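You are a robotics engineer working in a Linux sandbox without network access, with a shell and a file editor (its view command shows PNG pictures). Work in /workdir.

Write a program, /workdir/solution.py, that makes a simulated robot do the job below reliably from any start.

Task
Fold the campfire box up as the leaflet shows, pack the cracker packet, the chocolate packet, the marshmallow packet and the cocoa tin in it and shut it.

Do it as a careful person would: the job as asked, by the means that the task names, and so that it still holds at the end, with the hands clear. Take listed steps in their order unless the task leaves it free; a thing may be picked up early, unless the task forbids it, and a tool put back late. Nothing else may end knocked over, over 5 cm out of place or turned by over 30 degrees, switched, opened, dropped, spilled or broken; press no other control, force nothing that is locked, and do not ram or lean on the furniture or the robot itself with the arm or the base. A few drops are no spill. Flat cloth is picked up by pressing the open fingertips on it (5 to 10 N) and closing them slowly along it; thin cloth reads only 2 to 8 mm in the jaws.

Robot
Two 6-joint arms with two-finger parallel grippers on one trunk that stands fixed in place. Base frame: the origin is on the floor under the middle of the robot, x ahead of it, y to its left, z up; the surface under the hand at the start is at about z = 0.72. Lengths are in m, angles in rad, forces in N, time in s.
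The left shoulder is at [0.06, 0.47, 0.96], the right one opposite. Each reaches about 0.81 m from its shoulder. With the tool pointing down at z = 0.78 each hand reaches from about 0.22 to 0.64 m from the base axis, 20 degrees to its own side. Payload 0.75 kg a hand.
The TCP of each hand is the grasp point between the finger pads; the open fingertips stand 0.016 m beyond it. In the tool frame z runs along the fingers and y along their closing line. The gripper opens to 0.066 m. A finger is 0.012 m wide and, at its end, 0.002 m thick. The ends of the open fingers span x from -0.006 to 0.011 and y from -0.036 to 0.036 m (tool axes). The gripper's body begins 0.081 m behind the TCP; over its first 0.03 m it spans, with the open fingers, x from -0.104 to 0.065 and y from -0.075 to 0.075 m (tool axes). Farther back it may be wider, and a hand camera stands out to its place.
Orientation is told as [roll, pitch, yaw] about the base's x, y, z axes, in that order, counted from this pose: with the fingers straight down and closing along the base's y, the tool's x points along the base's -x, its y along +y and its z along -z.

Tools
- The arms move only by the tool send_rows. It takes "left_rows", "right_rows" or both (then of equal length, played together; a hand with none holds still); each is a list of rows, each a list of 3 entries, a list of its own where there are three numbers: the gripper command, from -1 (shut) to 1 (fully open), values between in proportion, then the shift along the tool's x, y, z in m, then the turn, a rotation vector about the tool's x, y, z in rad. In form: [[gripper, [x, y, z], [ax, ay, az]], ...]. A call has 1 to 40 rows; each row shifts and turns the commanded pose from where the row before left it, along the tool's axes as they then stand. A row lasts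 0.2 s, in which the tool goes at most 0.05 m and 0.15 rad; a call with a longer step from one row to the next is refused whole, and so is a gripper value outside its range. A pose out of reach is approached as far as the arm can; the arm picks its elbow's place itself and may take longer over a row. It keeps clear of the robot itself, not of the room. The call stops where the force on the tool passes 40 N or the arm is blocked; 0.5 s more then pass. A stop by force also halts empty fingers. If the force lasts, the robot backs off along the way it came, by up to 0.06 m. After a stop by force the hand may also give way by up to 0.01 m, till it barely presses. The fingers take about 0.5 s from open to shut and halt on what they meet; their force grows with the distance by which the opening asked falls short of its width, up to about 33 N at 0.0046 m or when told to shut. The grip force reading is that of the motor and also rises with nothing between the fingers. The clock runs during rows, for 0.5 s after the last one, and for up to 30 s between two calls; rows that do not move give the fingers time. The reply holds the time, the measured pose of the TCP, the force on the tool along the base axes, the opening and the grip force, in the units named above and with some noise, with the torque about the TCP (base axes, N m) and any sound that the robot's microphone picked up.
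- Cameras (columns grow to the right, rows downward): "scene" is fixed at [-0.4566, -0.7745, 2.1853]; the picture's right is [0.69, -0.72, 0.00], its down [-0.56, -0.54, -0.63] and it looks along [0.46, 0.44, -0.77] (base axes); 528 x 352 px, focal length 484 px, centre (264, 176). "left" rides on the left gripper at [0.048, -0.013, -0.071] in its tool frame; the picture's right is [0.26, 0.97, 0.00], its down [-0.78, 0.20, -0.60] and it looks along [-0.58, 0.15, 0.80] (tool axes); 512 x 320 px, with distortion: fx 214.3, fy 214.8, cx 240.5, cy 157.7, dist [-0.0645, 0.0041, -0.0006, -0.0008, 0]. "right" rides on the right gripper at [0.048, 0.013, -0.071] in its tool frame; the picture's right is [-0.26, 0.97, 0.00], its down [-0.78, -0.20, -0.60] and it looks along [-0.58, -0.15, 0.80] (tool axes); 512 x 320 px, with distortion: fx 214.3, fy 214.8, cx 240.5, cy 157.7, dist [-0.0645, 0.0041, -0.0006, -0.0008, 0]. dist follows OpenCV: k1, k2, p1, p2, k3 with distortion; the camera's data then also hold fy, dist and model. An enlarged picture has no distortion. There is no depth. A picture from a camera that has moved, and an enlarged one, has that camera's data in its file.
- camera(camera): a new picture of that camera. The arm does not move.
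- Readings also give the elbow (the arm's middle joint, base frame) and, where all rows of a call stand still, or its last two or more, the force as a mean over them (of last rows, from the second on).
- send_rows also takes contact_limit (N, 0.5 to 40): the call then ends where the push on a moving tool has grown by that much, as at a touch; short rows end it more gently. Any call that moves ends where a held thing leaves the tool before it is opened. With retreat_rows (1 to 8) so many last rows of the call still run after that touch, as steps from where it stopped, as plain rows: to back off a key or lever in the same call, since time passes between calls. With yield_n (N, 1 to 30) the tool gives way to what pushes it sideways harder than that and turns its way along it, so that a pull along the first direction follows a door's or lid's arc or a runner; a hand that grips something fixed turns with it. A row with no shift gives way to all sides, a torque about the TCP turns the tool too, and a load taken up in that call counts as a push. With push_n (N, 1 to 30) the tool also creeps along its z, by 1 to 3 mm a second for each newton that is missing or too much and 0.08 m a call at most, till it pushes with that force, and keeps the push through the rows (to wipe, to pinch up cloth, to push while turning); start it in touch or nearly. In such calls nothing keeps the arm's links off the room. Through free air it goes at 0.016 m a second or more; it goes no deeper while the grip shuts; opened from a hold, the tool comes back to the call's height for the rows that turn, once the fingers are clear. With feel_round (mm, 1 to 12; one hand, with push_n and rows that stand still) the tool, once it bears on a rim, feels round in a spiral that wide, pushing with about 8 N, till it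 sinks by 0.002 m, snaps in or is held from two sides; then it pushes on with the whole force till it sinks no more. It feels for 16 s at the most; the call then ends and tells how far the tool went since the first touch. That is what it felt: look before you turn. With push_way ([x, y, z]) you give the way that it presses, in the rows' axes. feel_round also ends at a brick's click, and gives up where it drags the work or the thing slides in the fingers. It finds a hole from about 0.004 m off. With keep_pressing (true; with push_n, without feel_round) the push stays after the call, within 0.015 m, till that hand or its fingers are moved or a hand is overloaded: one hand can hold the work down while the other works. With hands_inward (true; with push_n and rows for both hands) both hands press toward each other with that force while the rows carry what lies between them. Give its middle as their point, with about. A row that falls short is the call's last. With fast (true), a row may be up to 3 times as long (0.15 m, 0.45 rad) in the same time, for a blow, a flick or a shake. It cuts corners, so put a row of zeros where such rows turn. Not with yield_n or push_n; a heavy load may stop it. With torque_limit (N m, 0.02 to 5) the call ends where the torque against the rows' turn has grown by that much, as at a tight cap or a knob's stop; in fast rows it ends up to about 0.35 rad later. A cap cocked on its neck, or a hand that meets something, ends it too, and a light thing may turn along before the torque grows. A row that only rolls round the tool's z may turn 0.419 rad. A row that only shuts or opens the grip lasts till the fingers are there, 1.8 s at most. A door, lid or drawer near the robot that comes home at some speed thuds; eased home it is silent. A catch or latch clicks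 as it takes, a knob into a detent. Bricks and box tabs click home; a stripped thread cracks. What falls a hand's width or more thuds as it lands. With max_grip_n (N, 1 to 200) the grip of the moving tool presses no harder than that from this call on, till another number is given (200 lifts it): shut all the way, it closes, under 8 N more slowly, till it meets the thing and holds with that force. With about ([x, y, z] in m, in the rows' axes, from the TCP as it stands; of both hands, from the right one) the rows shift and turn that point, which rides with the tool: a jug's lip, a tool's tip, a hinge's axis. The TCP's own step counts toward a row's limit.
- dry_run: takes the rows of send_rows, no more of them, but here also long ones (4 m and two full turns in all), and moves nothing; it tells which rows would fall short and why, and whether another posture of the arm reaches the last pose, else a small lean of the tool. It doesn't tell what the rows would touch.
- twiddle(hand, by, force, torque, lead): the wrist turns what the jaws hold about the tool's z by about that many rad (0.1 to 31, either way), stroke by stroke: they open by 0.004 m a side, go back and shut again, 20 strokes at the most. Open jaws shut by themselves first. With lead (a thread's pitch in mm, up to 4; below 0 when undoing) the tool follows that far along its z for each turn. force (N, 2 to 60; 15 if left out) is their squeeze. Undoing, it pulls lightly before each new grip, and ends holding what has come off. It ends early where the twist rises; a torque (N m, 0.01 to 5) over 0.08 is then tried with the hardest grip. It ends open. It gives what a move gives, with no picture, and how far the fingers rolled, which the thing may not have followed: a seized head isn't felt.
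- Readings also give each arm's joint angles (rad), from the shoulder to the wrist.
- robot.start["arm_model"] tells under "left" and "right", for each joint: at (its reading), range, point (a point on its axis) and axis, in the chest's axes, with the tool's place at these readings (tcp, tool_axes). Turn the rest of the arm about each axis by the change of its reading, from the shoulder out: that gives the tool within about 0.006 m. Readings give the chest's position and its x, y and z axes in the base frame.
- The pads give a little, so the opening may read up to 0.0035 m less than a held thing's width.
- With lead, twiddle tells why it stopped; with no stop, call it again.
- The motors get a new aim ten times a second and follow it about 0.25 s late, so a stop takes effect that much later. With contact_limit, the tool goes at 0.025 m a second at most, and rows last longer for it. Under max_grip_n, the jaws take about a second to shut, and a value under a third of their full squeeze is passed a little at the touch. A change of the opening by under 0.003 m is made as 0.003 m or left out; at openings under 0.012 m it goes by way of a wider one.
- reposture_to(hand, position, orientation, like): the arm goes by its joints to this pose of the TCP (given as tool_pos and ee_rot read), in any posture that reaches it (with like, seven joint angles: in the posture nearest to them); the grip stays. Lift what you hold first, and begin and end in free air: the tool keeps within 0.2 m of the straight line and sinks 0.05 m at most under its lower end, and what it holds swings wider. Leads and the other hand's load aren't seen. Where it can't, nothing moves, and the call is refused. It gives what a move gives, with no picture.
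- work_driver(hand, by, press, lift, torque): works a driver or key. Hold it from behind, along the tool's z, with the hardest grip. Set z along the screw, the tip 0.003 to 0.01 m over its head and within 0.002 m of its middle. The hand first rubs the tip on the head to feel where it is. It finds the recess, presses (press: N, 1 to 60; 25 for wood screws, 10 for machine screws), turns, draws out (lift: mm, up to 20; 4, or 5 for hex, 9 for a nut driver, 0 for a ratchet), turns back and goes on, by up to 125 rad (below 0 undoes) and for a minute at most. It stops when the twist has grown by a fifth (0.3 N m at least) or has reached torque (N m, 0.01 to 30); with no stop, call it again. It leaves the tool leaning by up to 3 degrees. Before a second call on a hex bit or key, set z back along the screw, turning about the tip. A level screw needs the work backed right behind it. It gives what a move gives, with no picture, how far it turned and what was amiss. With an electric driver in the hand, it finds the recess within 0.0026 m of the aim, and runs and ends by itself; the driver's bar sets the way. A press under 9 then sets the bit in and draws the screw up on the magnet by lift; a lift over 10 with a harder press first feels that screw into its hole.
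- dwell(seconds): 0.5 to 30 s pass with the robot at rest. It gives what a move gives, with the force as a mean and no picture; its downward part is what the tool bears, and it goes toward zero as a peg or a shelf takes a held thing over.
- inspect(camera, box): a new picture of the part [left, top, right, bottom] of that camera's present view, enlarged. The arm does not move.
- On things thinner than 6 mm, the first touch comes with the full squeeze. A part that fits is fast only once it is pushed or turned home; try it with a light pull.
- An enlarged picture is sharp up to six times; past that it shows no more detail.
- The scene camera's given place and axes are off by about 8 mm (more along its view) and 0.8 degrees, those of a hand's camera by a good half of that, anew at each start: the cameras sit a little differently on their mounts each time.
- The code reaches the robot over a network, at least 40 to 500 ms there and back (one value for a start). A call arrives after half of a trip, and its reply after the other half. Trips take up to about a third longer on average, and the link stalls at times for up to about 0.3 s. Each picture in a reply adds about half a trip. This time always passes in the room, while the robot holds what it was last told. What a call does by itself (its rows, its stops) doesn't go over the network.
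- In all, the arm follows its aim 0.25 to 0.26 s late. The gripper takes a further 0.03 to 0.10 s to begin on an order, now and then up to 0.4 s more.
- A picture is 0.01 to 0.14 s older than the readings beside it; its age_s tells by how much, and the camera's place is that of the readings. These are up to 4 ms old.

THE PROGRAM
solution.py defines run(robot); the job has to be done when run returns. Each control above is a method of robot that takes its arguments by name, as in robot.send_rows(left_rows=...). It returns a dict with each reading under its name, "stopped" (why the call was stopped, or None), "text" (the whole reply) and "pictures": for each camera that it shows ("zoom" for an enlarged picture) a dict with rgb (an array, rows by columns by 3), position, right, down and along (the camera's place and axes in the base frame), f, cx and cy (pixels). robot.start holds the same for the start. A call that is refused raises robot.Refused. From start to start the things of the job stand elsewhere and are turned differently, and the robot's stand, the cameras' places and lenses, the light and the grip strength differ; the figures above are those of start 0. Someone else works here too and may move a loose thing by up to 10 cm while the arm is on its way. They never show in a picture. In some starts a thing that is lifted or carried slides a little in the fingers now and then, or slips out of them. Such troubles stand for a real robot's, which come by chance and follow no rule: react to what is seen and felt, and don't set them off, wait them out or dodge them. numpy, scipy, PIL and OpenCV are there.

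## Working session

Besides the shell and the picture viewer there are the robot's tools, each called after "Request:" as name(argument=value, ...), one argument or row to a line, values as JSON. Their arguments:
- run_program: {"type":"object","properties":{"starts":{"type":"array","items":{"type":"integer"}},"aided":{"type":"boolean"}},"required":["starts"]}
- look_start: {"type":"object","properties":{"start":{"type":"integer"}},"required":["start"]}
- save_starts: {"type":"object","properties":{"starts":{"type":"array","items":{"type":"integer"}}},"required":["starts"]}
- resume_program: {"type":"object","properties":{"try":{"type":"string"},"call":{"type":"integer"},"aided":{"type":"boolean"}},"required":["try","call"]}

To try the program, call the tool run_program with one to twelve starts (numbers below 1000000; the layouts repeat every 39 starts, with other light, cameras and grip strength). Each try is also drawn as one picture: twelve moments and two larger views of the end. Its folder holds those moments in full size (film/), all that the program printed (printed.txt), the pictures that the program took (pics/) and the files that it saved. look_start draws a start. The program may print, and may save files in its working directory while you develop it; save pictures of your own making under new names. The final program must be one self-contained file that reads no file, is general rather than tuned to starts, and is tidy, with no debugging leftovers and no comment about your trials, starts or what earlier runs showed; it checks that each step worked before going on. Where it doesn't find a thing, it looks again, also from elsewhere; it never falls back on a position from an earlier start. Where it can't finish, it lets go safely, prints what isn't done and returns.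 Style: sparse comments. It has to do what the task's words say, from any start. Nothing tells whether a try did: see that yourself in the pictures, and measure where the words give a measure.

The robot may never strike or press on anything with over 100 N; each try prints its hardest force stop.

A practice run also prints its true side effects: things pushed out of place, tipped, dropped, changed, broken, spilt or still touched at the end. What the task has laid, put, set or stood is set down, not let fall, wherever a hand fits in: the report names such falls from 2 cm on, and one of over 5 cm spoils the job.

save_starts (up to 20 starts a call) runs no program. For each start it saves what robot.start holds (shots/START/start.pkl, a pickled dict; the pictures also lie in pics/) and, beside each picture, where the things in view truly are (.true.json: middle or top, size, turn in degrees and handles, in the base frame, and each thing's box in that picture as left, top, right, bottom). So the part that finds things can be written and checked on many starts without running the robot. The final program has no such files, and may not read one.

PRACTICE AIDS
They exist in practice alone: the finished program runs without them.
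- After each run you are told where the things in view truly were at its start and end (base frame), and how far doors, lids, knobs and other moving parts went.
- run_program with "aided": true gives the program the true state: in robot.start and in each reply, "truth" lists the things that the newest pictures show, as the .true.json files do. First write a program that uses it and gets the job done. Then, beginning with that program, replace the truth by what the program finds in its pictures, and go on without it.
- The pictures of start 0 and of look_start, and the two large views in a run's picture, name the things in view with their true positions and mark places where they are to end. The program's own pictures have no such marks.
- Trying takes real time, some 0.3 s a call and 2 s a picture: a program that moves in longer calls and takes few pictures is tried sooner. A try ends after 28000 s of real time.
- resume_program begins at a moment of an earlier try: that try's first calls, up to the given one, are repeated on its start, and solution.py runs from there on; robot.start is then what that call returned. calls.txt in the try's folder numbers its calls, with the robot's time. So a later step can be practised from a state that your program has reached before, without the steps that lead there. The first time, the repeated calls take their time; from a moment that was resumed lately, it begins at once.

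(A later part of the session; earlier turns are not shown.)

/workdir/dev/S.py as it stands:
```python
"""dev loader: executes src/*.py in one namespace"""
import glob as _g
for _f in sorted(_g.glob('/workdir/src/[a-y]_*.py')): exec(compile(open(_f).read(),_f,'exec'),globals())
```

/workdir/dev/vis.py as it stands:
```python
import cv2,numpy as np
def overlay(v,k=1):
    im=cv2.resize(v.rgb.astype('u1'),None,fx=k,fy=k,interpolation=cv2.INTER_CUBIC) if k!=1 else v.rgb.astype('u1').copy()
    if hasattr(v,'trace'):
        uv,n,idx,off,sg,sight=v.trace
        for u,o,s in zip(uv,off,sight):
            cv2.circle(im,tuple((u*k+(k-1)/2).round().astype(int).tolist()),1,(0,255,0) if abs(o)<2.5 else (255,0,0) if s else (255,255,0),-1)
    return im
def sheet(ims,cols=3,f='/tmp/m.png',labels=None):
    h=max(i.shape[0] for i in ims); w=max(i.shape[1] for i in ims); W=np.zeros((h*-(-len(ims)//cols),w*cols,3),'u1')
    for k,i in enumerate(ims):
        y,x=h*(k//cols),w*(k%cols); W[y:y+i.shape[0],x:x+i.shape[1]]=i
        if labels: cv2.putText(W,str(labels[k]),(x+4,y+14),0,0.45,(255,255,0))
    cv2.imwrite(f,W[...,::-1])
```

```bash
cd /workdir; cat src/a_geo.py src/b_shapes.py
```

```text
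from functools import lru_cache

import cv2
import numpy as np
from scipy.optimize import least_squares
from scipy.spatial.transform import Rotation

HANDS = ('left', 'right')
TABLE = 0.72
UP = np.array([0, 0, 1.0])
DOWN_AXES = np.diag([-1.0, 1, -1])
TIP, TIP_X = 0.016, 0.0039
rad = np.radians


class Failed(Exception):
    pass


def rv(v):
    return cv2.Rodrigues(np.asarray(v, float))[0]


def rotvec(R):
    return Rotation.from_matrix(R).as_rotvec()


def ry(a):
    c, s = np.cos(a), np.sin(a)
    return np.array([[c, 0, s], [0, 1, 0], [-s, 0, c]])


def rz(a):
    c, s = np.cos(a), np.sin(a)
    return np.array([[c, -s, 0], [s, c, 0], [0, 0, 1]])


def cs(degrees):
    return np.cos(rad(degrees)), np.sin(rad(degrees))


def unit(v):
    v = np.asarray(v, float)
    return v / (np.linalg.norm(v, axis=-1, keepdims=True) + 1e-12)


def wrap(a):
    return (a + np.pi) % (2 * np.pi) - np.pi


def frame(z, x):
    z = unit(z)
    x = unit(np.asarray(x, float) - z * (z @ x))
    return np.stack([x, np.cross(z, x), z], 1)


UPPER, CRANK, FORE, HAND = 0.3, 0.0596, 0.3, 0.1997 + TIP
LOW = np.array([-3.05, -1.81, 0.035, -3.05, -1.83, -3.05])
HIGH = np.array([3.05, 1.22, 3.1, 3.05, 2.19, 3.05])
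STIFFNESS = np.array([65, 400, 300, 45, 60, 30.0])
FLEX = np.array([0, 0.002, 0.003, 0.035, 0.03, 0])


class Kin:
    """Poses are those of the point between the fingertips."""

    def __init__(self, shoulder):
        self.S = np.array(shoulder, float)

    def chain(self, q):
        A0 = rz(q[0])
        A1 = A0 @ ry(q[1])
        A2 = A1 @ ry(q[2])
        A3 = A2 @ rz(q[3])
        R = A3 @ ry(q[4]) @ rz(q[5])
        elbow = self.S + A1 @ [CRANK, 0, UPPER]
        wrist = elbow + A2[:, 2] * FORE
        return (wrist + R[:, 2] * HAND, R, np.array([self.S, self.S, elbow, wrist, wrist, wrist]),
                np.array([UP, A0[:, 1], A0[:, 1], A2[:, 2], A3[:, 1], R[:, 2]]))

    def fk(self, q):
        return self.chain(q)[:2]

    def levers(self, q):
        """The tip's motion per joint, and each joint's lever to the hand's weight."""
        p, R, points, axes = self.chain(q)
        return np.cross(axes, p - points), -np.cross(axes, p - 0.136 * R[:, 2] - points)[:, 2]

    def true(self, q, error):
        """The middle of the fingertips' ends, given the arm's six joint offsets and the shift of its shoulder."""
        p, R = self.fk(q + error[:6] + FLEX * self.levers(q)[1])
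        return p + error[6:9] + TIP_X * R[:, 0], R

    def solve(self, p, R, error, near=None):
        q = self.ik(p - error[6:9] - TIP_X * R[:, 0], R, near)
        return q - error[:6] - FLEX * self.levers(q)[1]

    def ik(self, p, R, near=None):
        w = p - R[:, 2] * HAND - self.S
        u, k = np.hypot(UPPER, CRANK), np.arctan2(CRANK, UPPER)
        e = np.arccos(np.clip((w @ w - u * u - FORE ** 2) / (2 * u * FORE), -1, 1))
        q0, q2 = np.arctan2(w[1], w[0]), e + k
        q1 = np.arctan2(np.hypot(w[0], w[1]), w[2]) - np.arctan2(FORE * np.sin(e), u + FORE * np.cos(e)) - k
        M = (rz(q0) @ ry(q1 + q2)).T @ R
        q = np.array([q0, q1, q2, np.arctan2(M[1, 2], M[0, 2]), np.arccos(np.clip(M[2, 2], -1, 1)),
                      np.arctan2(M[2, 1], -M[2, 0])])
        if near is None:
            return q
        flipped = np.r_[q[:3], q[3] + np.pi, -q[4], q[5] + np.pi]
        return min((near + wrap(c - near) for c in (q, flipped)), key=lambda c: np.abs(c - near).sum())
CARD = 0.003


class Solid:
    """A convex prism, given by its outline in mm, with points along its edges."""

    def __init__(self, outline, height, step=0.006):
        v = np.array(outline, float) / 1000
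        if np.sum(v[:, 0] * np.roll(v[:, 1], -1) - v[:, 1] * np.roll(v[:, 0], -1)) < 0:
            v = v[::-1]
        e = np.roll(v, -1, 0) - v
        self.outline, self.height = v, height
        out = np.c_[unit(e)[:, ::-1] * [1, -1], np.zeros(len(v))]
        self.normals = np.vstack([out, UP, -UP])
        self.offsets = np.r_[(out[:, :2] * v).sum(1), height, 0]
        rows = []
        for i in range(len(v)):
            a, b = np.r_[v[i], 0], np.r_[v[i] + e[i], 0]
            edges = [(a + UP * height, b + UP * height, out[i], UP), (a, b, out[i], -UP)]
            if height > 2 * CARD:
                edges.append((a, a + UP * height, out[i], out[i - 1]))
            for p, q, m, n in edges:
                count = max(1, round(np.linalg.norm(q - p) / step))
                rows += [(p + (q - p) * (k + 0.5) / count, unit(q - p), m, n) for k in range(count)]
        self.points, self.tangents, self.face1, self.face2 = np.array(rows).transpose(1, 0, 2)

    def rim(self, eye):
        sight = eye - self.points
        return (sight * self.face1).sum(1) * (sight * self.face2).sum(1) < 0

    def hit(self, eye, rays):
        rate = rays @ self.normals.T
        t = (self.offsets - self.normals @ eye) / np.where(rate == 0, 1e-12, rate)
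        return np.where(rate < 0, t, 0).max(1).clip(0) < np.where(rate >= 0, t, np.inf).min(1)


def both(half):
    return half + [(-x, y) for x, y in half[::-1]]


def make_panels():
    """name: (solid, parent, point on the crease, way from the crease to the free edge), flat, lid toward +y."""
    table = {
        'base': (both([(91.5, -86.7), (91.5, 86.6)]), None, (0, 0), (0, 0)),
        'front': (both([(93.5, -136.6), (93.5, -86.7)]), 'base', (0, -86.7), (0, -1)),
        'top': (both([(89.5, -143.4), (89.5, -136.6)]), 'front', (0, -136.6), (0, -1)),
        'inner': (both([(86.5, -191), (89.5, -143.4)]), 'top', (0, -143.4), (0, -1)),
        'back': (both([(91.7, 86.6), (91.7, 136.6)]), 'base', (0, 86.6), (0, 1)),
        'lid': (both([(87, 136.6), (87, 299.5)]), 'back', (0, 136.6), (0, 1)),
        'flap': (both([(82.5, 299.5), (70.5, 341.5)]), 'lid', (0, 299.5), (0, 1)),
    }
    wing = [(87, 143.5), (93, 146), (103, 151.5), (112, 161), (120, 174), (129, 189), (129, 277), (87, 293)]
    for s in (-1, 1):
        for name, outline, parent, crease, way in (
                ('side', [(91.5, -83.3), (141.7, -83.3), (141.7, 83.3), (91.5, 83.3)], 'base', (91.5, 0), (s, 0)),
                ('front ear', [(95, -83.3), (140.3, -83.3), (140.3, -122.5), (130, -142.5), (95, -142.5)],
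                 ('side', s), (0, -83.3), (0, -1)),
                ('back ear', [(95, 83.3), (140.3, 83.3), (140.3, 121.5), (130, 141), (95, 141)],
                 ('side', s), (0, 83.3), (0, 1)),
                ('wing', wing, 'lid', (87, 0), (s, 0)),
                ('tab', [(34, -191), (67, -191), (67, -194), (34, -194)], 'inner', (0, 0), (0, 0))):
            table[name, s] = ([(s * x, y) for x, y in outline], parent, (s * crease[0], crease[1]), way)
    return {name: (Solid(outline, CARD), parent, np.r_[np.array(crease) / 1000, CARD / 2], np.r_[way, 0.0])
            for name, (outline, parent, crease, way) in table.items()}


PANELS = make_panels()
CREASES = [name for name, panel in PANELS.items() if panel[3].any()]


def pose_panels(place, angles):
    poses = {None: (np.r_[place[:2], TABLE], rz(place[2]))}
    angle = dict(zip(CREASES, angles))
    for name, (_, parent, crease, way) in PANELS.items():
        p, R = poses[parent]
        if angle.get(name):
            Q = R @ rv(np.array([way[1], -way[0], 0]) * angle[name])
            p, R = p + (R - Q) @ crease, Q
        poses[name] = p, R
    return [(PANELS[name][0], *poses[name]) for name in PANELS]


class Item:
    def __init__(self, length, width, height, round_=False):
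        self.length, self.width, self.height, self.round = length / 1000, width / 1000, height / 1000, round_
        outline = ([np.multiply(cs(a), width / 2) for a in range(0, 360, 18)] if round_
                   else both([(length / 2, -width / 2), (length / 2, width / 2)]))
        self.solid = Solid(outline, self.height, 0.004)


ITEMS = {'cracker packet': Item(105, 54, 28), 'chocolate packet': Item(90, 40, 18),
         'marshmallow packet': Item(58, 52, 28), 'cocoa tin': Item(45, 45, 28, True)}
```

```bash
cd /workdir; cat src/c_view.py src/d_fit.py src/e_world.py
```

```text
def sample(image, uv):
    flat = uv.reshape(-1, uv.shape[-2], 2).astype('f4')
    out = cv2.remap(image, flat[..., 0], flat[..., 1], cv2.INTER_LINEAR)
    return out.reshape(uv.shape[:-1] + image.shape[2:])


class View:
    """A picture without distortion; hand and q tell where a hand's camera was."""

    def __init__(self, picture, hand=None, q=None):
        self.hand, self.q = hand, q
        self.eye = np.array(picture['position'], float)
        self.axes = frame(picture['along'], picture['right'])
        self.f, self.centre = picture['f'], np.array([picture['cx'], picture['cy']], float)
        rgb = np.asarray(picture['rgb'], 'f4')
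        if picture.get('dist') is not None:
            matrix = lambda fy: np.array([[self.f, 0, self.centre[0]], [0, fy, self.centre[1]], [0, 0, 1]])
            given = matrix(picture.get('fy', self.f))
            self.centre = self.centre + (30, 20)
            maps = cv2.initUndistortRectifyMap(given, np.array(picture['dist'], float), None, matrix(self.f),
                                               (rgb.shape[1] + 60, rgb.shape[0] + 40), cv2.CV_32FC1)
            rgb = cv2.remap(rgb, *maps, cv2.INTER_CUBIC)
        self.rgb = cv2.GaussianBlur(rgb, (0, 0), 0.7).clip(0, 255)

    def pixels(self, local):
        return local[..., :2] / np.maximum(local[..., 2:], 1e-3) * self.f + self.centre

    def project(self, points, camera):
        return self.pixels((points - camera[0]) @ camera[1])

    def rays(self, uv, camera):
        return np.concatenate([(uv - self.centre) / self.f, np.ones(uv.shape[:-1] + (1,))], -1) @ camera[1].T

    def inside(self, uv, border=3):
        return ((uv > border) & (uv < np.array(self.rgb.shape[1::-1]) - border)).all(-1)


def covered(solids, eye, rays):
    return np.any([solid.hit((eye - p) @ R, rays @ R) for solid, p, R in solids], 0)


def silhouette(view, camera, solids):
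    """Which edge points of the solids stand against the background, and their outward normals in the picture."""
    rim = np.concatenate([solid.rim((camera[0] - p) @ R) for solid, p, R in solids])
    points = edge_points(solids)
    tangents = np.vstack([solid.tangents @ R.T for solid, _, R in solids])
    outward = np.vstack([(solid.face1 + solid.face2) @ R.T for solid, _, R in solids])
    uv = view.project(points, camera)
    along = view.project(points + tangents * 1e-3, camera) - uv
    index = np.flatnonzero(rim & view.inside(uv) & (np.linalg.norm(along, axis=1) > 0.05)
                           & ((points - camera[0]) @ camera[1][:, 2] > 0.03))
    uv, normal = uv[index], unit(along[index])[:, ::-1] * [1, -1]
    normal *= np.sign(((view.project(points[index] + outward[index] * 1e-4, camera) - uv) * normal).sum(1))[:, None]
    free = ~np.any([covered(solids, camera[0], view.rays(uv + normal * d, camera)) for d in (1, 5)], 0)
    return index[free], normal[free]


def edge_points(solids):
    return np.vstack([solid.points @ R.T + p for solid, p, R in solids])


def finger_outline(opening):
    """Points on the fingertips' silhouettes in tool axes, the edges' directions and points within the fingers."""
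    rows = []
    for s in (-1, 1):
        half = opening * 500 - 0.4
        for a, b, count in (((8.9, 0, 0), (-1.1, 0, 0), 5), ((-1.1, 0, 0), (-10.9, 3.4, -20), 8),
                            ((8.9, 2.1, 0), (13.3, 10, -20), 8)):
            a, b, within = (np.add(v, (0, half, 0)) * (1, s, 1) / 1000 for v in (a, b, (1, 2, -8)))
            rows += [(a + (b - a) * t, unit(b - a), within) for t in np.linspace(0.2, 0.8 if count == 5 else 1, count)]
    return np.array(rows).transpose(1, 0, 2)


def find_mount(view, tip, axes, opening):
    """The camera's true place in tool axes, from where the open fingertips show, and the misfit in pixels."""
    points, tangents, within = finger_outline(opening)
    given, turn = (view.eye - tip) @ axes, axes.T @ view.axes
    bright = view.rgb.max(2)
    pixels = lambda p, m: view.project(p, (given + m[:3], turn @ rv([0, 0, m[3]])))
    m, prior = np.zeros(4), np.array([0.005, 0.005, 0.005, 0.006])
    for reach in (4, 3, 2, 2):
        uv = pixels(points, m)
        normal = unit(pixels(points + tangents * 1e-3, m) - uv)[:, ::-1] * [1, -1]
        normal *= np.sign(((uv - pixels(within, m)) * normal).sum(1))[:, None]
        if reach == 4:
            shifts = np.mgrid[-30:31, -30:31].reshape(2, -1).T[:, None]
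            level = np.log(bright + 25)
            for part in np.split(np.arange(len(uv)), 2):
                at, n = uv[part] + shifts, 3 * normal[part]
                uv[part] += shifts[(sample(level, at + n) - sample(level, at - n)).clip(-1, 0.5).mean(1).argmax()]
        steps = np.arange(-reach, reach + 0.1, 0.25)
        profile = sample(bright, uv[:, None] + steps[:, None] * normal[:, None])
        rise = profile[:, 4:] - profile[:, :-4]
        seen, clear = uv + normal * steps[rise.argmax(1) + 2][:, None], rise.max(1) > 6
        misfit = lambda m: ((pixels(points, m) - seen) * normal).sum(1)[clear]
        m = least_squares(lambda m: np.r_[misfit(m) / 0.4, m / prior], m, loss='soft_l1', x_scale=prior).x
    return given + m[:3], turn @ rv([0, 0, m[3]]), np.sqrt((np.sum(misfit(m) ** 2) + (~clear).sum()) / len(clear))
def card_edges(view, camera, solids, uv, normal, steps):
    """Along each normal: how clearly card gives way to something bluer, and whether the place can be seen."""
    r, g, b = np.moveaxis(sample(view.rgb, uv[:, None] + steps[:, None] * normal[:, None]) + 2, -1, 0)
    hue = np.stack([np.log(r / g), np.log(b / g)], -1)
    tan = (r > 45) & (np.abs(hue - (0.24, -0.38)) < (0.16, 0.24)).all(-1)
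    own = np.median(hue[tan], 0) if tan.sum() > 50 else np.array([0.24, -0.38])
    card = (r > 40) & (np.abs(hue - own) < (0.1, 0.16)).all(-1)
    blue = b - r * np.exp(own[1] - own[0])
    shift = lambda a, k: np.roll(a, -k, 1)
    rise = (shift(blue, 2) - shift(blue, -2)) / (shift(b, 5) + 30)
    return rise * shift(card, -6) * (shift(b, 5) > 40), np.maximum(r, b) > 55


def fit(view, scene, mean, cov, edges=card_edges, noise=0.0005):
    """Moves the state, within its covariance, till the silhouette of scene(state) lies on the picture's edges.

    Returns the state, its covariance, the number of points matched and their share of those in sight."""
    value, axes = np.linalg.eigh(cov)
    root = (axes * np.sqrt(value.clip(0)))[:, value > 1e-10]
    rng = np.random.default_rng(0)
    w, spread = np.zeros(root.shape[1]), np.eye(root.shape[1])
    for stage in range(4):
        camera, solids = scene(mean + root @ w)
        index, normal = silhouette(view, camera, solids)
        if len(index) < 8:
            return mean, cov, 0, 0.0
        points = edge_points(solids)[index]
        uv = view.project(points, camera)
        J = []
        for column in root.T:
            c, s = scene(mean + root @ w + column * 1e-3)
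            J.append(((view.project(edge_points(s)[index], c) - uv) * normal).sum(1) * 1e3)
        J = np.array(J).T
        sigma = np.hypot(0.5, noise * view.f / ((points - camera[0]) @ camera[1][:, 2]))
        reach = np.clip(3 * np.sqrt(((J @ spread) * J).sum(1)) + 3 * sigma + 2, 4, 60)
        steps = np.arange(-int(reach.max()) - 4, int(reach.max()) + 4.1, 0.5)
        rise, lit = edges(view, camera, solids, uv, normal, steps)
        before, after = np.roll(rise, 1, 1), np.roll(rise, -1, 1)
        strength = rise * (rise > before) * (rise >= after) * (np.abs(steps) < reach[:, None])
        at = steps + 0.25 * ((after - before) / (2 * rise - before - after + 1e-9)).clip(-1, 1)
        best = np.argsort(-strength, 1)[:, :3]
        peaks = np.where(np.take_along_axis(strength, best, 1) > 0.08, np.take_along_axis(at, best, 1), 1e3)
        peaks += (J @ w)[:, None]
        weight = min(1, 25 / len(index))
        if stage < 2:
            for _ in range(7):
                draws = w + rng.standard_normal((500, len(w))) @ np.linalg.cholesky(spread + 1e-9 * np.eye(len(w))).T
                width = np.sqrt(((J @ spread) * J).sum(1) / 2 + 4 * sigma ** 2)
                off = np.abs((draws @ J.T)[..., None] - peaks).min(2) / width
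                cost = 6 * weight * (off ** 2 / (1 + off ** 2)).sum(1) + 0.15 * (draws ** 2).sum(1)
                elite = draws[np.argsort(cost)[:50]]
                w, spread = elite.mean(0), 0.25 * spread + 0.75 * np.cov(elite.T)
        for scale in (6, 4, 3, 2, 2):
            target = peaks[np.arange(len(peaks)), np.abs(peaks - (J @ w)[:, None]).argmin(1)]
            off = (target - J @ w) / sigma
            trust = weight / sigma ** 2 / (1 + (off / scale) ** 2) ** 2
            posterior = np.linalg.inv(np.eye(len(w)) + J.T * trust @ J)
            w = posterior @ J.T @ (trust * target)
        spread = 0.15 * np.eye(len(w)) + posterior if stage == 0 else posterior
    matched = int((np.abs(off) < 2.5).sum())
    sight = lit[:, np.abs(steps) <= 4].all(1) | (np.abs(off) < 2.5)
    view.trace = uv, normal, index, off, sigma, sight
    return mean + root @ w, root @ posterior @ root.T, matched, matched / max(1, sight.sum())
class World:
    """A Kalman filter over the errors of arms and cameras, the places of things and the creases' angles."""

    def __init__(self):
        arm = [0.025, 0.007, 0.008, 0.045, 0.045, 0.04, 0.005, 0.003, 0.003, 0.006, 0.006, 0.003]
        sigmas = {'left': arm, 'right': arm, 'scene': [0.01] * 3 + [0.012] * 3, 'jitter': [0] * 6, 'box': [0] * 3}
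        sigmas.update({name: [0] for name in CREASES})
        sigmas.update({name: [0] * 3 for name in ITEMS})
        ends = np.cumsum([len(s) for s in sigmas.values()])
        self.at = {name: np.arange(end - len(s), end) for (name, s), end in zip(sigmas.items(), ends)}
        self.x, self.P = np.zeros(ends[-1]), np.diag(np.concatenate(list(sigmas.values())) ** 2)
        self.kin, self.mount = {}, {}

    def __getitem__(self, name):
        return self.x[self.at[name]]

    def guess(self, name, value, sigma):
        i = self.at[name]
        self.x[i], self.P[i], self.P[:, i] = value, 0, 0
        self.blur(name, sigma)

    def blur(self, name, sigma):
        self.P[self.at[name], self.at[name]] += np.square(sigma)

    def sigma(self, name):
        return np.sqrt(self.P[self.at[name], self.at[name]])

    def angle(self, crease):
        return float(np.degrees(self[crease][0]))

    def expect(self, crease, degrees, sigma=5):
        self.guess(crease, rad(degrees), rad(sigma))

    def point(self, x, y, z=0):
        return np.r_[self['box'][:2], TABLE] + self.way(x, y, z) / 1000

    def way(self, x, y, z=0):
        return rz(self['box'][2]) @ [x, y, z]

    def camera(self, view, x=None):
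        x = self.x if x is None else x
        error, jitter = x[self.at[view.hand or 'scene']], x[self.at['jitter']]
        if view.hand is None:
            return view.eye + error[:3], rv(error[3:]) @ view.axes
        p, R = self.kin[view.hand].true(view.q, error)
        Q = R @ rv(error[9:] + jitter[3:])
        offset, turn = self.mount[view.hand]
        return p - TIP_X * R[:, 0] + jitter[:3] + Q @ offset, Q @ turn

    def solids(self, thing, x=None):
        x = self.x if x is None else x
        place = x[self.at[thing]]
        if thing == 'box':
            return pose_panels(place, [x[self.at[name][0]] for name in CREASES])
        return [(ITEMS[thing].solid, np.r_[place[:2], TABLE], rz(place[2]))]

    def match(self, view, thing):
        """The state that this view suggests, its covariance, the points matched and their share."""
        self.guess('jitter', 0, [0.0004] * 3 + [0.002] * 3 if view.hand else 0)
        names = [view.hand or 'scene', 'jitter', thing] + (CREASES if thing == 'box' else [])
        i = np.concatenate([self.at[name] for name in names])
        i = i[self.P[i, i] > 1e-12]

        def scene(part):
            x = self.x.copy()
            x[i] = part
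            return self.camera(view, x), self.solids(thing, x)

        before = self.P[np.ix_(i, i)]
        mean, cov, count, share = fit(view, scene, self.x[i], before, card_edges if thing == 'box' else item_edges)
        gain = np.linalg.solve(before + 1e-14 * np.eye(len(i)), self.P[i]).T
        return self.x + gain @ (mean - self.x[i]), self.P - gain @ (before - cov) @ gain.T, count, share

    def choose(self, view, thing, suppositions):
        """Keeps the supposition that the view bears out best, if it bears out any."""
        kept, tries = (self.x, self.P), []
        for suppose in suppositions:
            self.x, self.P = kept[0].copy(), kept[1].copy()
            suppose()
            tries.append(self.match(view, thing))
        x, P, count, share = max(tries, key=lambda t: t[2] * t[3] ** 2)
        good = count >= 20 and share > 0.7
        self.x, self.P = (x, (P + P.T) / 2) if good else kept
        return good

    def see(self, view, thing='box'):
        return self.choose(view, thing, [lambda: None])

    def measure(self, view, crease, angles):
        return self.choose(view, 'box', [lambda a=a: self.expect(crease, a, 6) for a in angles])

    def plan_view(self, view, height=0.0):
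        """The picture laid onto a level plane over the table, cell by cell of GRID."""
        camera = self.camera(view)
        cells = np.dstack([GRID, np.full(GRID.shape[:2], TABLE + height)])
        return sample(view.rgb, view.project(cells, camera))

    def find_blank(self, view):
        r, g, b = np.moveaxis(self.plan_view(view) + 2, -1, 0)
        tan = (r > 45) & (np.abs(np.log(r / g) - 0.24) < 0.16) & (np.abs(np.log(b / g) + 0.38) < 0.24)
        evidence = np.pad(tan.astype('f4') - ((b > 1.1 * r) & (b > 50)), 100)
        found = []
        for yaw in rad(np.arange(0, 360, 3)):
            shape = np.zeros((201, 201), 'u1')
            for solid, _, _, _ in PANELS.values():
                cv2.fillConvexPoly(shape, np.int32((solid.outline @ rz(yaw)[:2, :2].T / CELL + 100.5)[:, ::-1]), 1)
            ring = cv2.dilate(shape, np.ones((9, 9), 'u1')) - shape
            score = cv2.matchTemplate(evidence, shape.astype('f4') - ring * (ring > 0) * np.float32(1.5), cv2.TM_CCORR)
            found.append((score.max(), np.r_[GRID[np.unravel_index(score.argmax(), score.shape)], yaw]))
        best = max(found, key=lambda f: f[0])[1]
        turned = max((f for f in found if np.cos(f[1][2] - best[2]) < 0), key=lambda f: f[0])[1]
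        return self.choose(view, 'box', [lambda p=p: self.guess('box', p, [0.03, 0.03, 0.08]) for p in (best, turned)])


CELL = 0.004
GRID = np.mgrid[0.1:0.85:CELL, -0.8:0.8:CELL].transpose(1, 2, 0)
```

```bash
cd /workdir; cat src/f_arm.py src/g_rig.py
```

```text
@lru_cache(None)
def hand_shape(opening_mm):
    """The hand as boxes [low, high] in tool axes from the fingertips, and as points."""
    boxes = [[-20, -76, -118, 20, 76, -88], [38, -14, -112, 66, 14, -82], [-116, -26, -158, -38, 26, -108],
             [-42, -40, -216, 42, 40, -118]]
    half = opening_mm / 2
    for near, far, x0, x1, thick in ((0, 8, -4, 10, 5), (8, 20, -11, 13, 10), (20, 45, -20, 20, 20), (45, 88, -28, 28, 26)):
        boxes += [[x0, half, -far, x1, half + thick, -near], [x0, -half - thick, -far, x1, -half, -near]]
    boxes = np.array(boxes, float).reshape(-1, 2, 3) / 1000 - (TIP_X, 0, 0)
    grids = [np.meshgrid(*[np.linspace(a, b, int((b - a) / 0.025) + 2) for a, b in zip(*box)]) for box in boxes]
    return boxes, np.vstack([np.stack(grid, -1).reshape(-1, 3) for grid in grids])


def hand_points(p, R, grip):
    return hand_shape(round(33 * (grip + 1) / 4) * 4)[1] @ R.T + p


def gap(one, other):
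    least = 1
    for a, (p, R, grip) in ((one, other), (other, one)):
        local = ((hand_points(*a) - p) @ R)[:, None]
        boxes = hand_shape(round(33 * (grip + 1) / 4) * 4)[0]
        least = min(least, np.linalg.norm(np.maximum(boxes[:, 0] - local, local - boxes[:, 1]).clip(0), axis=2).min())
    return least


def jaws(mm):
    return float(np.clip(mm / 33 - 1, -1, 1))


FREE = np.zeros(3)


class Arm:
    """Turns paths of (tip, axes, grip, push) into rows, leading the soft joints by their sag, friction and load."""

    def __init__(self, name, start, world):
        self.name, self.world = name, world
        self.side = 1 if name == 'left' else -1
        self.sign = np.array([-1, 1, 1, -1, 1, -1.0]) if name == 'left' else np.ones(6)
        self.kin = world.kin[name] = Kin(np.add(start['chest position'], [0.06, 0.47 * self.side, 0]))
        self.way, self.grip = np.zeros(6), 1.0
        self.read(start)
        self.sync(self.q + self.lead(self.q, FREE))

    def read(self, reply):
        value = lambda key: np.array(reply[f'{self.name}_{key}'], float)
        R = Rotation.from_euler('xyz', value('ee_rot')).as_matrix() @ DOWN_AXES
        self.q = self.kin.ik(value('tool_pos') + TIP * R[:, 2], R, value('joint angles')[[0, 1, 3, 4, 5, 6]] * self.sign)
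        self.force, self.torque, self.opening = value('ft_force'), value('torque'), 1000 * float(value('opening'))

    def lead(self, q, push):
        motion, weight = self.kin.levers(q)
        friction = np.abs(weight) * [0, 29, 27, 0, 0, 0] + [2.5, 0, 0, 3, 3, 3]
        return (weight * [0, -38, -37, -30, -65, 0] + self.way * friction) / 1000 + motion @ push / STIFFNESS

    def sync(self, command):
        self.command, self.aim, self.push = command, self.q.copy(), FREE
        self.bias = command - self.q - self.lead(self.q, FREE)

    def pose(self, q=None):
        return self.kin.true(self.q if q is None else q, self.world[self.name])

    def solve(self, p, R, near=None):
        return self.kin.solve(p, R, self.world[self.name], near)

    def room(self, poses):
        """The least room, in rad, to the joint limits, the straight wrist and the robot's own platform."""
        least, q = 1, None
        for p, R, grip, *_ in poses:
            q, points = self.solve(p, R, q), hand_points(p, R, grip)
            platform = np.maximum(points[:, 0] - 0.183, points[:, 2] - 0.85).min()
            least = min(least, (q - LOW).min(), (HIGH - q).min(), HIGH[1] - 0.04 - q[1], q[4] - 0.25, 10 * platform)
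        return least

    def path(self, waypoints, step, turn):
        last, out = (*self.pose(self.aim), self.grip, self.push), []
        for point in waypoints:
            new = [old if value is None else value for old, value in zip(last, (*point, None, None, None))]
            shift, spin, more = new[0] - last[0], rotvec(last[1].T @ new[1]), new[3] - last[3]
            count = int(max(np.linalg.norm(v) / most for v, most in ((shift, step), (spin, turn), (more, 4)))) + 1
            out += [(last[0] + shift * t, last[1] @ rv(spin * t), new[2], last[3] + more * t)
                    for t in np.arange(1, count + 1) / count]
            last = new
        return out

    def rows(self, path):
        rows = []
        for p, R, grip, push in path:
            q = self.solve(p, R, self.aim)
            loading = self.kin.levers(q)[0] @ (push - self.push) / STIFFNESS
            self.way = np.clip(self.way + (q - self.aim + 0.3 * loading) / 0.002, -1, 1)
            self.aim, self.push, self.grip, self.bias = q, push, grip, 0.7 * self.bias
            p0, R0 = self.kin.fk(self.command)
            self.command = q + self.lead(q, push) + self.bias
            p1, R1 = self.kin.fk(self.command)
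            shift = R0.T @ (p1 - p0 - TIP * (R1[:, 2] - R0[:, 2]))
            rows.append([float(grip), shift.tolist(), rotvec(R0.T @ R1).tolist()])
        return rows
class Stopped(Failed):
    pass


class Rig:
    def __init__(self, robot):
        self.robot, self.world, self.reply = robot, World(), robot.start
        self.arms = {hand: Arm(hand, robot.start, self.world) for hand in HANDS}
        self.scene = View(robot.start['pictures']['scene'])
        self.unsure, self.out = set(), set()

    def take(self, reply):
        self.reply = reply
        for arm in self.arms.values():
            arm.read(reply)

    def vet(self, paths):
        for k in range(len(next(iter(paths.values()))) - 1, -1, -2):
            poses = [paths[hand][k][:3] if hand in paths else (*arm.pose(), arm.grip) for hand, arm in self.arms.items()]
            if gap(*poses) < 0.003:
                raise Failed('the hands would meet')
        for hand, path in paths.items():
            q = self.arms[hand].aim
            for p, R, _, _ in path:
                q = self.arms[hand].solve(p, R, q)
                if (q < LOW).any() or (q > HIGH).any():
                    raise Failed(f'out of the {hand} arm\'s reach: {q.round(2)}')

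    def go(self, moves, step=0.03, turn=0.09, **options):
        """Plays {arm: waypoints}; a waypoint is (tip, axes, grip, push), where None or nothing keeps the last."""
        paths = {arm.name: arm.path(points, step, turn) for arm, points in moves.items()}
        count = max(map(len, paths.values()))
        paths = {hand: path + path[-1:] * (count - len(path)) for hand, path in paths.items()}
        self.vet(paths)
        for first in range(0, count, 40):
            rows = {f'{hand}_rows': self.arms[hand].rows(path[first:first + 40]) for hand, path in paths.items()}
            try:
                self.take(self.robot.send_rows(**rows, **options))
                trouble = self.reply['stopped'] or ('out of reach' in self.reply['text'] and 'out of reach')
            except self.robot.Refused as refusal:
                trouble = str(refusal)
            if trouble:
                for arm in moves:
                    arm.sync(arm.q.copy())
                self.unsure |= set(moves)
                raise Stopped(trouble)

    def reset(self, arm):
        """Makes the commanded pose known again; the hand has to be in free air."""
        p, R = arm.kin.fk(arm.q)
        q = arm.q
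        self.take(self.robot.reposture_to(hand=arm.name, position=(p - TIP * R[:, 2]).tolist(),
                                          orientation=Rotation.from_matrix(R @ DOWN_AXES).as_euler('xyz').tolist(),
                                          like=np.insert(q * arm.sign, 2, 0).tolist()))
        arm.way = np.clip(arm.way + (arm.q - q) / 0.002, -1, 1)
        arm.sync(q)
        self.unsure.discard(arm)

    def above(self, arm, p, R, grip, clear):
        p = p + UP * max(0, TABLE + clear - hand_points(p, R, grip)[:, 2].min())
        inward = unit((arm.kin.S - p) * [1, 1, 0])
        options = [p + inward * d for d in (0, 0.02, 0.04, 0.07, 0.1)]
        return max(options, key=lambda o: min(arm.room([(o, R, grip)]), 0.05))

    def travel(self, arm, p, R, grip=None, clear=0.11):
        """Up till the hand clears this height, over by the joints, and down."""
        grip = arm.grip if grip is None else grip
        self.out.add(arm)
        here, axes = arm.pose(arm.aim)
        points = [(self.above(arm, here, axes, arm.grip, clear), axes, None, FREE)]
        if arm in self.unsure:
            self.go({arm: points})
            self.reset(arm)
        a, b = arm.solve(*points[0][:2], arm.aim), arm.solve(self.above(arm, p, R, grip, clear), R)
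        for q in np.linspace(a, b, int(np.abs(b - a).max() / 0.07) + 2)[1:]:
            tip, axes = arm.pose(q)
            points.append((tip + UP * max(0, TABLE + clear - hand_points(tip, axes, grip)[:, 2].min()), axes, grip))
        self.go({arm: points + [(p, R)]}, 0.04, 0.12)

    def parking(self, arm):
        """A pose off the work where the arm hides the least of the table from the scene camera."""
        spots = np.mgrid[0.27:0.58:0.05, -0.4:0.41:0.05, TABLE:TABLE + 0.1].reshape(3, -1).T
        rays, options = unit(spots - self.scene.eye), []
        for x, y, z in ((0.32, 0.47, 0.93), (0.3, 0.58, 0.93), (0.45, 0.55, 0.93), (0.52, 0.53, 0.93), (0.07, 0.2, 0.95)):
            p = np.array([x, y * arm.side, z])
            out = unit((p - arm.kin.S) * [1, 1, 0])
            R = frame(out * 0.3 - UP, -out)
            joints = np.vstack([arm.kin.chain(arm.solve(p, R))[2][1:4], p]) - self.scene.eye
            links = np.vstack([np.linspace(a, b, 8) for a, b in zip(joints, joints[1:])])
            hidden = np.linalg.norm(np.cross(links[:, None], rays), axis=2).min(0) < 0.06
            options.append((hidden @ (0.5 - np.abs(spots[:, 1])) + 0.5 * (x < 0.2) + x, p, R))
        return min(options, key=lambda o: o[0])[1:]

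    def park(self, arm, clear=0.11):
        self.travel(arm, *self.parking(arm), None, clear)
        self.out.discard(arm)

    def look(self, arm):
        return View(self.robot.camera(camera=arm.name)['pictures'][arm.name], arm.name, arm.q)

    def overview(self, centre=None, radius=0.3):
        if centre is None:
            return View(self.robot.camera(camera='scene')['pictures']['scene'])
        camera = self.world.camera(self.scene)
        uv, r = self.scene.project(centre, camera), radius * self.scene.f / np.linalg.norm(centre - camera[0])
        size = np.array(self.scene.rgb.shape[1::-1])
        box = np.r_[np.clip(uv - r, 0, size - 20), np.clip(uv + r, 20, size)].astype(int).tolist()
        return View(self.robot.inspect(camera='scene', box=box)['pictures']['zoom'])
```

```bash
cd /workdir; cat src/h_lever.py src/j_job.py dev/H.py solution.py dev/o
```

```text
def tilted(toward, degrees, x):
    """Tool axes with the fingers pointing down and by so much toward a level direction."""
    c, s = cs(degrees)
    return frame(toward * s - UP * c, x)


def roomiest(options):
    """Of (cost, arm, poses, choice) options, the choice that leaves its arm room at the least cost."""
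    rooms = [arm.room(poses) for _, arm, poses, _ in options]
    k = int(np.argmax([min(room, 0.1) - option[0] for room, option in zip(rooms, options)]))
    if rooms[k] < 0:
        raise Failed('no pose within reach')
    return options[k][3]


class Stance:
    """A hand's poses in a plane across a crease: u (mm) toward the flat panel's free edge, z up from the table.

    The heel is the finger on the crease's inner side, the toe the outer one; roll (degrees) lifts the toe."""

    def __init__(self, rig, arm, crease, along, lean, flip):
        self.rig, self.arm, self.lean, self.flip = rig, arm, lean, flip
        _, _, at, self.way = PANELS[crease]
        self.at = at * [1000, 1000, 0] + np.abs(self.way[[1, 0, 2]]) * along
        self.load = 0

    def frame(self):
        out = self.rig.world.way(*self.way)
        return self.rig.world.point(*self.at), out, np.cross(out, UP)

    def pose(self, u, z, roll, opening, finger=-1, grip=None, push=(0, 0)):
        origin, out, axis = self.frame()
        turn = rv(axis * rad(roll))
        z += 1 + 5 * abs(cs(self.lean)[1]) * cs(roll)[0]
        tip = origin + (out * u + UP * z - finger * turn @ out * opening / 2) / 1000
        return (tip, turn @ tilted(axis, self.lean, axis * self.flip), jaws(opening if grip is None else grip),
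                out * push[0] + UP * (push[1] - self.load))

    def finger(self, which=-1):
        """Where the heel (-1) or the toe (1) is now, as u, z and roll."""
        origin, out, _ = self.frame()
        p, R = self.arm.pose()
        across = R[:, 1] * np.sign(R[:, 1] @ out)
        tip = (p - origin) * 1000 + which * across * self.arm.opening / 2
        roll = np.degrees(np.arctan2(across[2], across @ out))
        return tip @ out, tip[2] - 1 - 5 * abs(R[2, 0]), roll

    def go(self, *points, press=None, step=0.006, **options):
        self.rig.go({self.arm: points}, step, 0.06, **options)
        if press:
            self.load = float(np.clip(self.load + 0.6 * (press - self.arm.force[2]), 4, 34))


class Lever(Stance):
    """Folds a panel with one hand: the heel pins the parent panel while the toe takes the free edge up and over."""

    PRESS, ROLL = 22, 46

    def seat(self, heel, flat):
        self.roll = -4 if flat else 0
        self.go(self.pose(heel, 9, self.roll, 66))
        self.heel = 2 * heel - self.finger()[0]
        self.go(self.pose(self.heel, 3, self.roll, 66))
        self.load = 0.7 * self.PRESS
        for _ in range(6):
            self.go(self.pose(self.heel, 3, self.roll, 66), press=self.PRESS)
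            short = -2.3 - self.finger()[2]
            if abs(self.arm.force[2] - self.PRESS) < 4 and (short < 0.2 or not flat):
                break
            self.roll += np.clip(short, 0, 0.8) * flat

    def pushed_to(self):
        """The angle that a panel has at least when the toe's tip bears on its face."""
        u, z, _ = self.finger(1)
        r = np.hypot(u, z - 1.5)
        return np.degrees(np.arctan2(z - 1.5, u) + np.arcsin(2.7 / r)) if r > 12 else 90

    def turn(self, flat, top):
        """Closes where the edge slides up the pad and rolls where it sticks. False if the toe came off."""
        stuck = False
        for _ in range(24):
            opening, before, reached = self.arm.opening, self.roll, self.pushed_to()
            if reached > top - 2 or opening < 9 or stuck and before >= self.ROLL:
                break
            self.roll = min(self.ROLL, before + (8 if stuck or reached > 100 else 0))
            near = reached > top - 14 or opening < 15
            travel, asked = (1, opening - 6) if stuck else (3, opening - 3.5) if near else (7, opening - 7.5)
            self.go(*[self.pose(self.heel, 3, before + (self.roll - before) * t, opening - travel * t, grip=asked)
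                      for t in (0.5, 1)], press=self.PRESS, max_grip_n=12 if reached < 100 else 16)
            stuck = self.arm.opening > opening - (2 if near else 4.5)
            if flat and (not stuck and before > 0 or opening < 45):
                return False
        return True

    def let_go(self):
        heel, opening, back = self.finger()[0], self.arm.opening, max(self.roll - 18, 3)
        self.go(self.pose(heel, 3, self.roll, opening, grip=opening - 4))
        self.load = 8
        self.go(self.pose(heel, 3, back, opening, grip=opening - 4),
                *[self.pose(heel, 3, back, d) for d in np.linspace(opening, 66, int((66 - opening) / 5) + 2)],
                self.pose(heel, 3, 3, 66))
        self.load = 0
        heel = self.finger()[0]
        self.go(self.pose(heel, 3, 3, 66), self.pose(heel, 15, 3, 66))
STATION = np.array([0.405, -0.1])


class Job(Rig):
    def survey(self):
        for arm in self.arms.values():
            self.park(arm)
        if not self.world.find_blank(self.overview(np.array([0.4, 0, TABLE]), 0.45)):
            raise Failed('the blank is not in sight')
        self.world.see(self.overview(self.world.point(0, 75), 0.33))
        self.lidward = 1 if self.world.way(0, 1)[1] > 0 else -1
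        self.lid_arm, self.front_arm = [self.arms[hand] for hand in HANDS[::self.lidward]]
        for arm in self.arms.values():
            self.calibrate(arm)
            self.park(arm)
        self.world.see(self.overview(self.world.point(0, 75), 0.33))

    def calibrate(self, arm):
        good = 0
        for yaw, lean, height in ((0, 15, 0.15), (70, 0, 0.11), (-60, 25, 0.11), (0, 0, 0.08), (35, 30, 0.09)):
            options = []
            for y in range(0, 200, 40):
                spot = self.world.point(0, 140 + y if arm is self.lid_arm else -y) + UP * height
                spot[0] = np.clip(spot[0], 0.33, 0.43)
                out = unit((spot - arm.kin.S) * [1, 1, 0])
                for more in (0, 12, -12):
                    pose = spot, tilted(out, lean + more, rz(rad(yaw)) @ -out), 1
                    options.append((y / 4000 + abs(more) / 500, arm, [pose], pose))
            self.travel(arm, *roomiest(options), clear=0.07)
            view = self.look(arm)
            if arm.name not in self.world.mount:
                offset, turn, misfit = find_mount(view, *arm.kin.fk(arm.q), arm.opening / 1000)
                if misfit > 0.8:
                    continue
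                self.world.mount[arm.name] = offset, turn
            good += self.world.see(view)
        if good < 3:
            raise Failed(f'the {arm.name} camera does not make out the blank')

    def stance(self, kind, crease, alongs, poses, arms=None):
        options = []
        for arm in arms or self.arms.values():
            for along in alongs:
                for lean in (0, 8, -8, 16, -16, 24, -24, 32, -32):
                    for flip in (1, -1):
                        stance = kind(self, arm, crease, along, lean, flip)
                        wrist = abs(arm.solve(*stance.pose(0, 0, 0, 0)[:2])[5])
                        cost = 0.002 * abs(lean) + 0.004 * wrist + 0.0002 * abs(along - alongs[0]) + 0.02 * (arm not in self.out)
                        options.append((cost, arm, poses(stance), stance))
        return roomiest(options)

    def alone(self, arm):
        for other in self.out - {arm}:
            self.park(other)

    def withdraw(self, arm, wider=0, by=0.05):
        p, R = arm.pose()
        self.go({arm: [(p, R, jaws(arm.opening + wider), FREE), (p + unit(UP - 2 * R[:, 2]) * by,)]}, 0.015)

    def fold(self, crease):
        width, alongs, top = FOLDS[crease[0] if isinstance(crease, tuple) else crease]
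        world, angles = self.world, [self.world.angle(crease)]
        heel = lambda: width * cs(world.angle(crease))[0] + 1.5 * cs(world.angle(crease))[1] + 3.5 - 66
        poses = lambda s: ([s.pose(heel(), 55, 0, 66)] + [s.pose(heel(), 3, roll, 66) for roll in (-4, 15, 30)]
                           + [s.pose(heel(), 3, 46, 50 if heel() > -30 else 25), s.pose(heel(), 3, 46, 8), s.pose(heel(), 3, 20, 25)])
        for _ in range(9):
            lever = self.stance(Lever, crease, alongs, poses)
            arm = lever.arm
            self.alone(arm)
            self.travel(arm, *lever.pose(heel(), 30 if angles[-1] < 5 else 60, 0, 66)[:3], clear=0.06)
            world.blur('box', [0.002, 0.002, 0.01])
            if not world.measure(self.look(arm), crease, angles):
                raise Failed(f'cannot make out {crease}')
            angle = world.angle(crease)
            if angle > 0.6 * (top - 12) - 7:
                break
            try:
                lever.go(lever.pose(heel(), 30 if angle < 5 else 55, 0, 66), step=0.02)
                lever.seat(heel(), angle < 5)
                if lever.turn(angle < 5, top):
                    lever.let_go()
                else:
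                    self.withdraw(arm, by=0.03)
            except Stopped:
                self.withdraw(arm, 6)
            world.blur('box', [0.008, 0.008, 0.04])
            angles = range(max(0, int(angle) - 12), 110, 12)
            world.expect(crease, min(angle + 20, 90))

    def shift(self, goal, handles):
        """Slides the box to the goal by one of its standing walls."""
        world = self.world
        for _ in range(5):
            start = world['box']
            way = np.r_[goal[:2] - start[:2], wrap(goal[2] - start[2])]
            if (np.abs(way) < (0.008, 0.015, 0.04)).all():
                return
            options = []
            for crease in handles:
                width, alongs, _ = FOLDS[crease[0] if isinstance(crease, tuple) else crease]
                angle = world.angle(crease)
                grasp = lambda s, r, opening, grip=None: s.pose(*np.multiply(cs(s.angle), r), s.angle - 90, opening, 0, grip)

                for part in (1, 0.6, 0.3):
                    def poses(s):
                        s.angle, s.width, s.part, s.crease = angle, width, part, crease
                        return [grasp(s, width + 25, 30)] + [carried(grasp(s, width - 16, 30), start, way * part * t) for t in (0, 0.5, 1)]
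                    try:
                        options.append(self.stance(Stance, crease, alongs, poses))
                        break
                    except Failed:
                        pass
            if not options:
                raise Failed('no hand reaches a wall to slide the box by')
            s = max(options, key=lambda s: s.part)
            self.alone(s.arm)
            self.travel(s.arm, *grasp(s, s.width + 25, 30)[:3], clear=0.06)
            held = grasp(s, s.width - 16, 30, 0)
            s.go(grasp(s, s.width - 16, 30), step=0.01)
            s.go(held, max_grip_n=20)
            lifted = (held[0] + UP * 0.003, *held[1:])
            s.go(*[carried(lifted, start, way * s.part * t) for t in np.linspace(0, 1, 6)], carried(held, start, way * s.part), step=0.012)
            self.withdraw(s.arm, 25, 0.045)
            world.guess('box', start + way * s.part, [0.012, 0.012, 0.06])
            if not world.see(self.look(s.arm)):
                raise Failed('lost sight of the box')


def carried(pose, place, way):
    """The pose, moved along with a thing at this place that goes this way (x, y, yaw)."""
    centre, turn = np.r_[place[:2], 0], rz(way[2])
    return (centre + turn @ (pose[0] - centre) + np.r_[way[:2], 0], turn @ pose[1], *pose[2:])


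FOLDS = {'side': (50.2, (0, 30, -30, 55, -55), 143), 'wing': (42, (235, 260, 210), 164), 'flap': (42, (0, 30, -30), 171)}
"""dev harness: loads src, logs every move and every view to out.txt"""
import sys,os,pickle,inspect,time
sys.path.insert(0,'/workdir/dev')
import S
from S import *
from vis import overlay
J=None
def truth(): return {t['name'].replace('campfire ',''):t for t in J.reply.get('truth',[])}
def angles():
    return ' '.join(sorted(f"{''.join(w[0] for w in t['name'].split()[2:])}={t['now']:.0f}" for t in J.reply.get('truth',[]) if abs(t.get('now',0))>0.5))
def boxtxt():
    b=truth().get('box')
    if not b: return ''
    w=J.world['box']; e=rz(-w[2])[:2,:2]@(np.array(b['centre'][:2])-w[:2])*1000
    return 'b[%.0f %.0f %.0f%s]'%(*e,np.degrees(wrap(rad(b['yaw'])-w[2])),' t%.0f'%b['tilt'] if b['tilt'] else '')
def caller():
    fr=[f for f in inspect.stack(0)[2:] if f.function not in('go','_go','<listcomp>','<lambda>')]
    st=next((f.frame.f_locals['self'] for f in fr if isinstance(f.frame.f_locals.get('self'),Stance)),None)
    return fr[0].function+(':'+fr[1].function if fr[0].function in('travel','see','measure') else ''),st
N=[0]
def short(c): return c if isinstance(c,str) else ('l' if c[1]<0 else 'r')+''.join(w[0] for w in c[0].split())
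def install(job):
    global J
    J=job; sys.stdout=open('out.txt','w',buffering=1); os.makedirs('ov',exist_ok=True)
    go0,see0,match0=Rig.go,World.choose,World.match
    def _go(self,moves,*a,**k):
        err=None
        try: go0(self,moves,*a,**k)
        except Failed as e: err=e
        name,st=caller(); o='#%d %.0f %s'%(N[0],self.reply['clock'],name); B=rz(self.world['box'][2])
        f=lambda v,d=0:' '.join('%.*f'%(d,x) for x in v)
        for arm in moves:
            if st and st.arm is arm:
                _,out,ax=st.frame(); T=(arm.torque-np.cross(TIP*arm.pose()[1][:,2],arm.force))@ax
                o+=' %s A[%s] B[%s] o%.1f S%.0f F[%.0f %.0f %.0f] T%.2f'%(arm.name[0],f(st.finger(),1),f(st.finger(1)[:2],1),arm.opening,self.reply[arm.name+'_finger_force'],arm.force@out,arm.force@ax,arm.force[2],T)
            else:
                p=arm.pose()[0]; o+=' %s[%s] e[%s] F[%s] o%.0f'%(arm.name[0],f((p-self.world.point(0,0))@B*1000),f((p-arm.pose(arm.aim)[0])@B*1000,1),f(arm.force@B),arm.opening)
        note=[l[:110] for l in self.reply['text'].split('\n') if not l.startswith(('left_','right_','left joints','right joints','chest','clock','stops so'))]
        print(o,angles(),boxtxt(),'ERR %s'%err if err else '',note or '')
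        if err: raise err
    def _match(self,view,thing):
        r=match0(self,view,thing); k=r[2]*r[3]**2
        if k>=getattr(view,'bestk',-1): view.bestk=k; view.best=(r[2],r[3]); cv2.imwrite('ov/%03d_%s.png'%(view.no,thing.split()[0]),overlay(view)[...,::-1])
        return r
    def report(view,ok,extra=''):
        w=J.world; print('  VIEW %d %s %s n%d %.2f'%(view.no,view.hand or 'scene','ok' if ok else 'BAD',*getattr(view,'best',(0,0))),extra,'|',angles(),boxtxt())
    def _see(self,view,thing='box',*a,**k):
        view.bestk=-1; ok=see0(self,view,thing,*a,**k); t=truth().get(thing)
        report(view,ok,' '.join('%s=%.0f'%(short(c),self.angle(c)) for c in CREASES if abs(self.angle(c))>1.5) if thing=='box' else thing+(' err[%.0f %.0f %.0f]'%(*(self[thing][:2]-t['centre'][:2])*1000,np.degrees(wrap(2*(self[thing][2]-rad(t['yaw'])))/2)) if t else '')); return ok
    init0=View.__init__
    def _init(self,*a,**k): init0(self,*a,**k); self.no=N[0]
    Rig.go,World.choose,World.match,View.__init__=_go,_see,_match,_init
class Counted:
    def __init__(s,robot): s.r=robot; s.start=robot.start; s.Refused=robot.Refused
    def __getattr__(s,n):
        f=getattr(s.r,n)
        def g(**k): N[0]+=1; return f(**k)
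        return g
def checkpoint(name):
    d={k:v for k,v in J.__dict__.items() if k not in('robot','reply')}
    pickle.dump((N[0],d),open('ck_%s.pkl'%name,'wb')); print('CHECKPOINT',name,N[0])
def start(robot,ck=None):
    job=Job.__new__(Job)
    if ck:
        N[0],d=pickle.load(open('/workdir/runs/'+ck,'rb')); job.__dict__.update(d); job.robot=Counted(robot); job.reply=robot.start; job.__dict__.setdefault('out',set())
    else: job.__init__(Counted(robot))
    install(job); return job
def guard(f):
    import traceback
    try: f()
    except Exception: traceback.print_exc(file=sys.stdout)
import sys,os; sys.path.insert(0,'/workdir/dev')
from H import *
def run(robot):
    j=start(robot,'042_start2/ck_drag.pkl'); guard(lambda:job(j))
def job(j):
    j.fold(('side',-1)); checkpoint('s1')
    j.shift(np.array([0.395,-0.09,0]),[('side',-1)]); checkpoint('s1b')
    j.fold(('side',1)); checkpoint('s2')
#!/bin/bash
# dev/o [run suffix] : prints out.txt of the newest run (or newest matching)
cd /workdir/runs; d=$(ls -d *$1 | sort -n | tail -1); cat $d/out.txt | cut -c1-200
```

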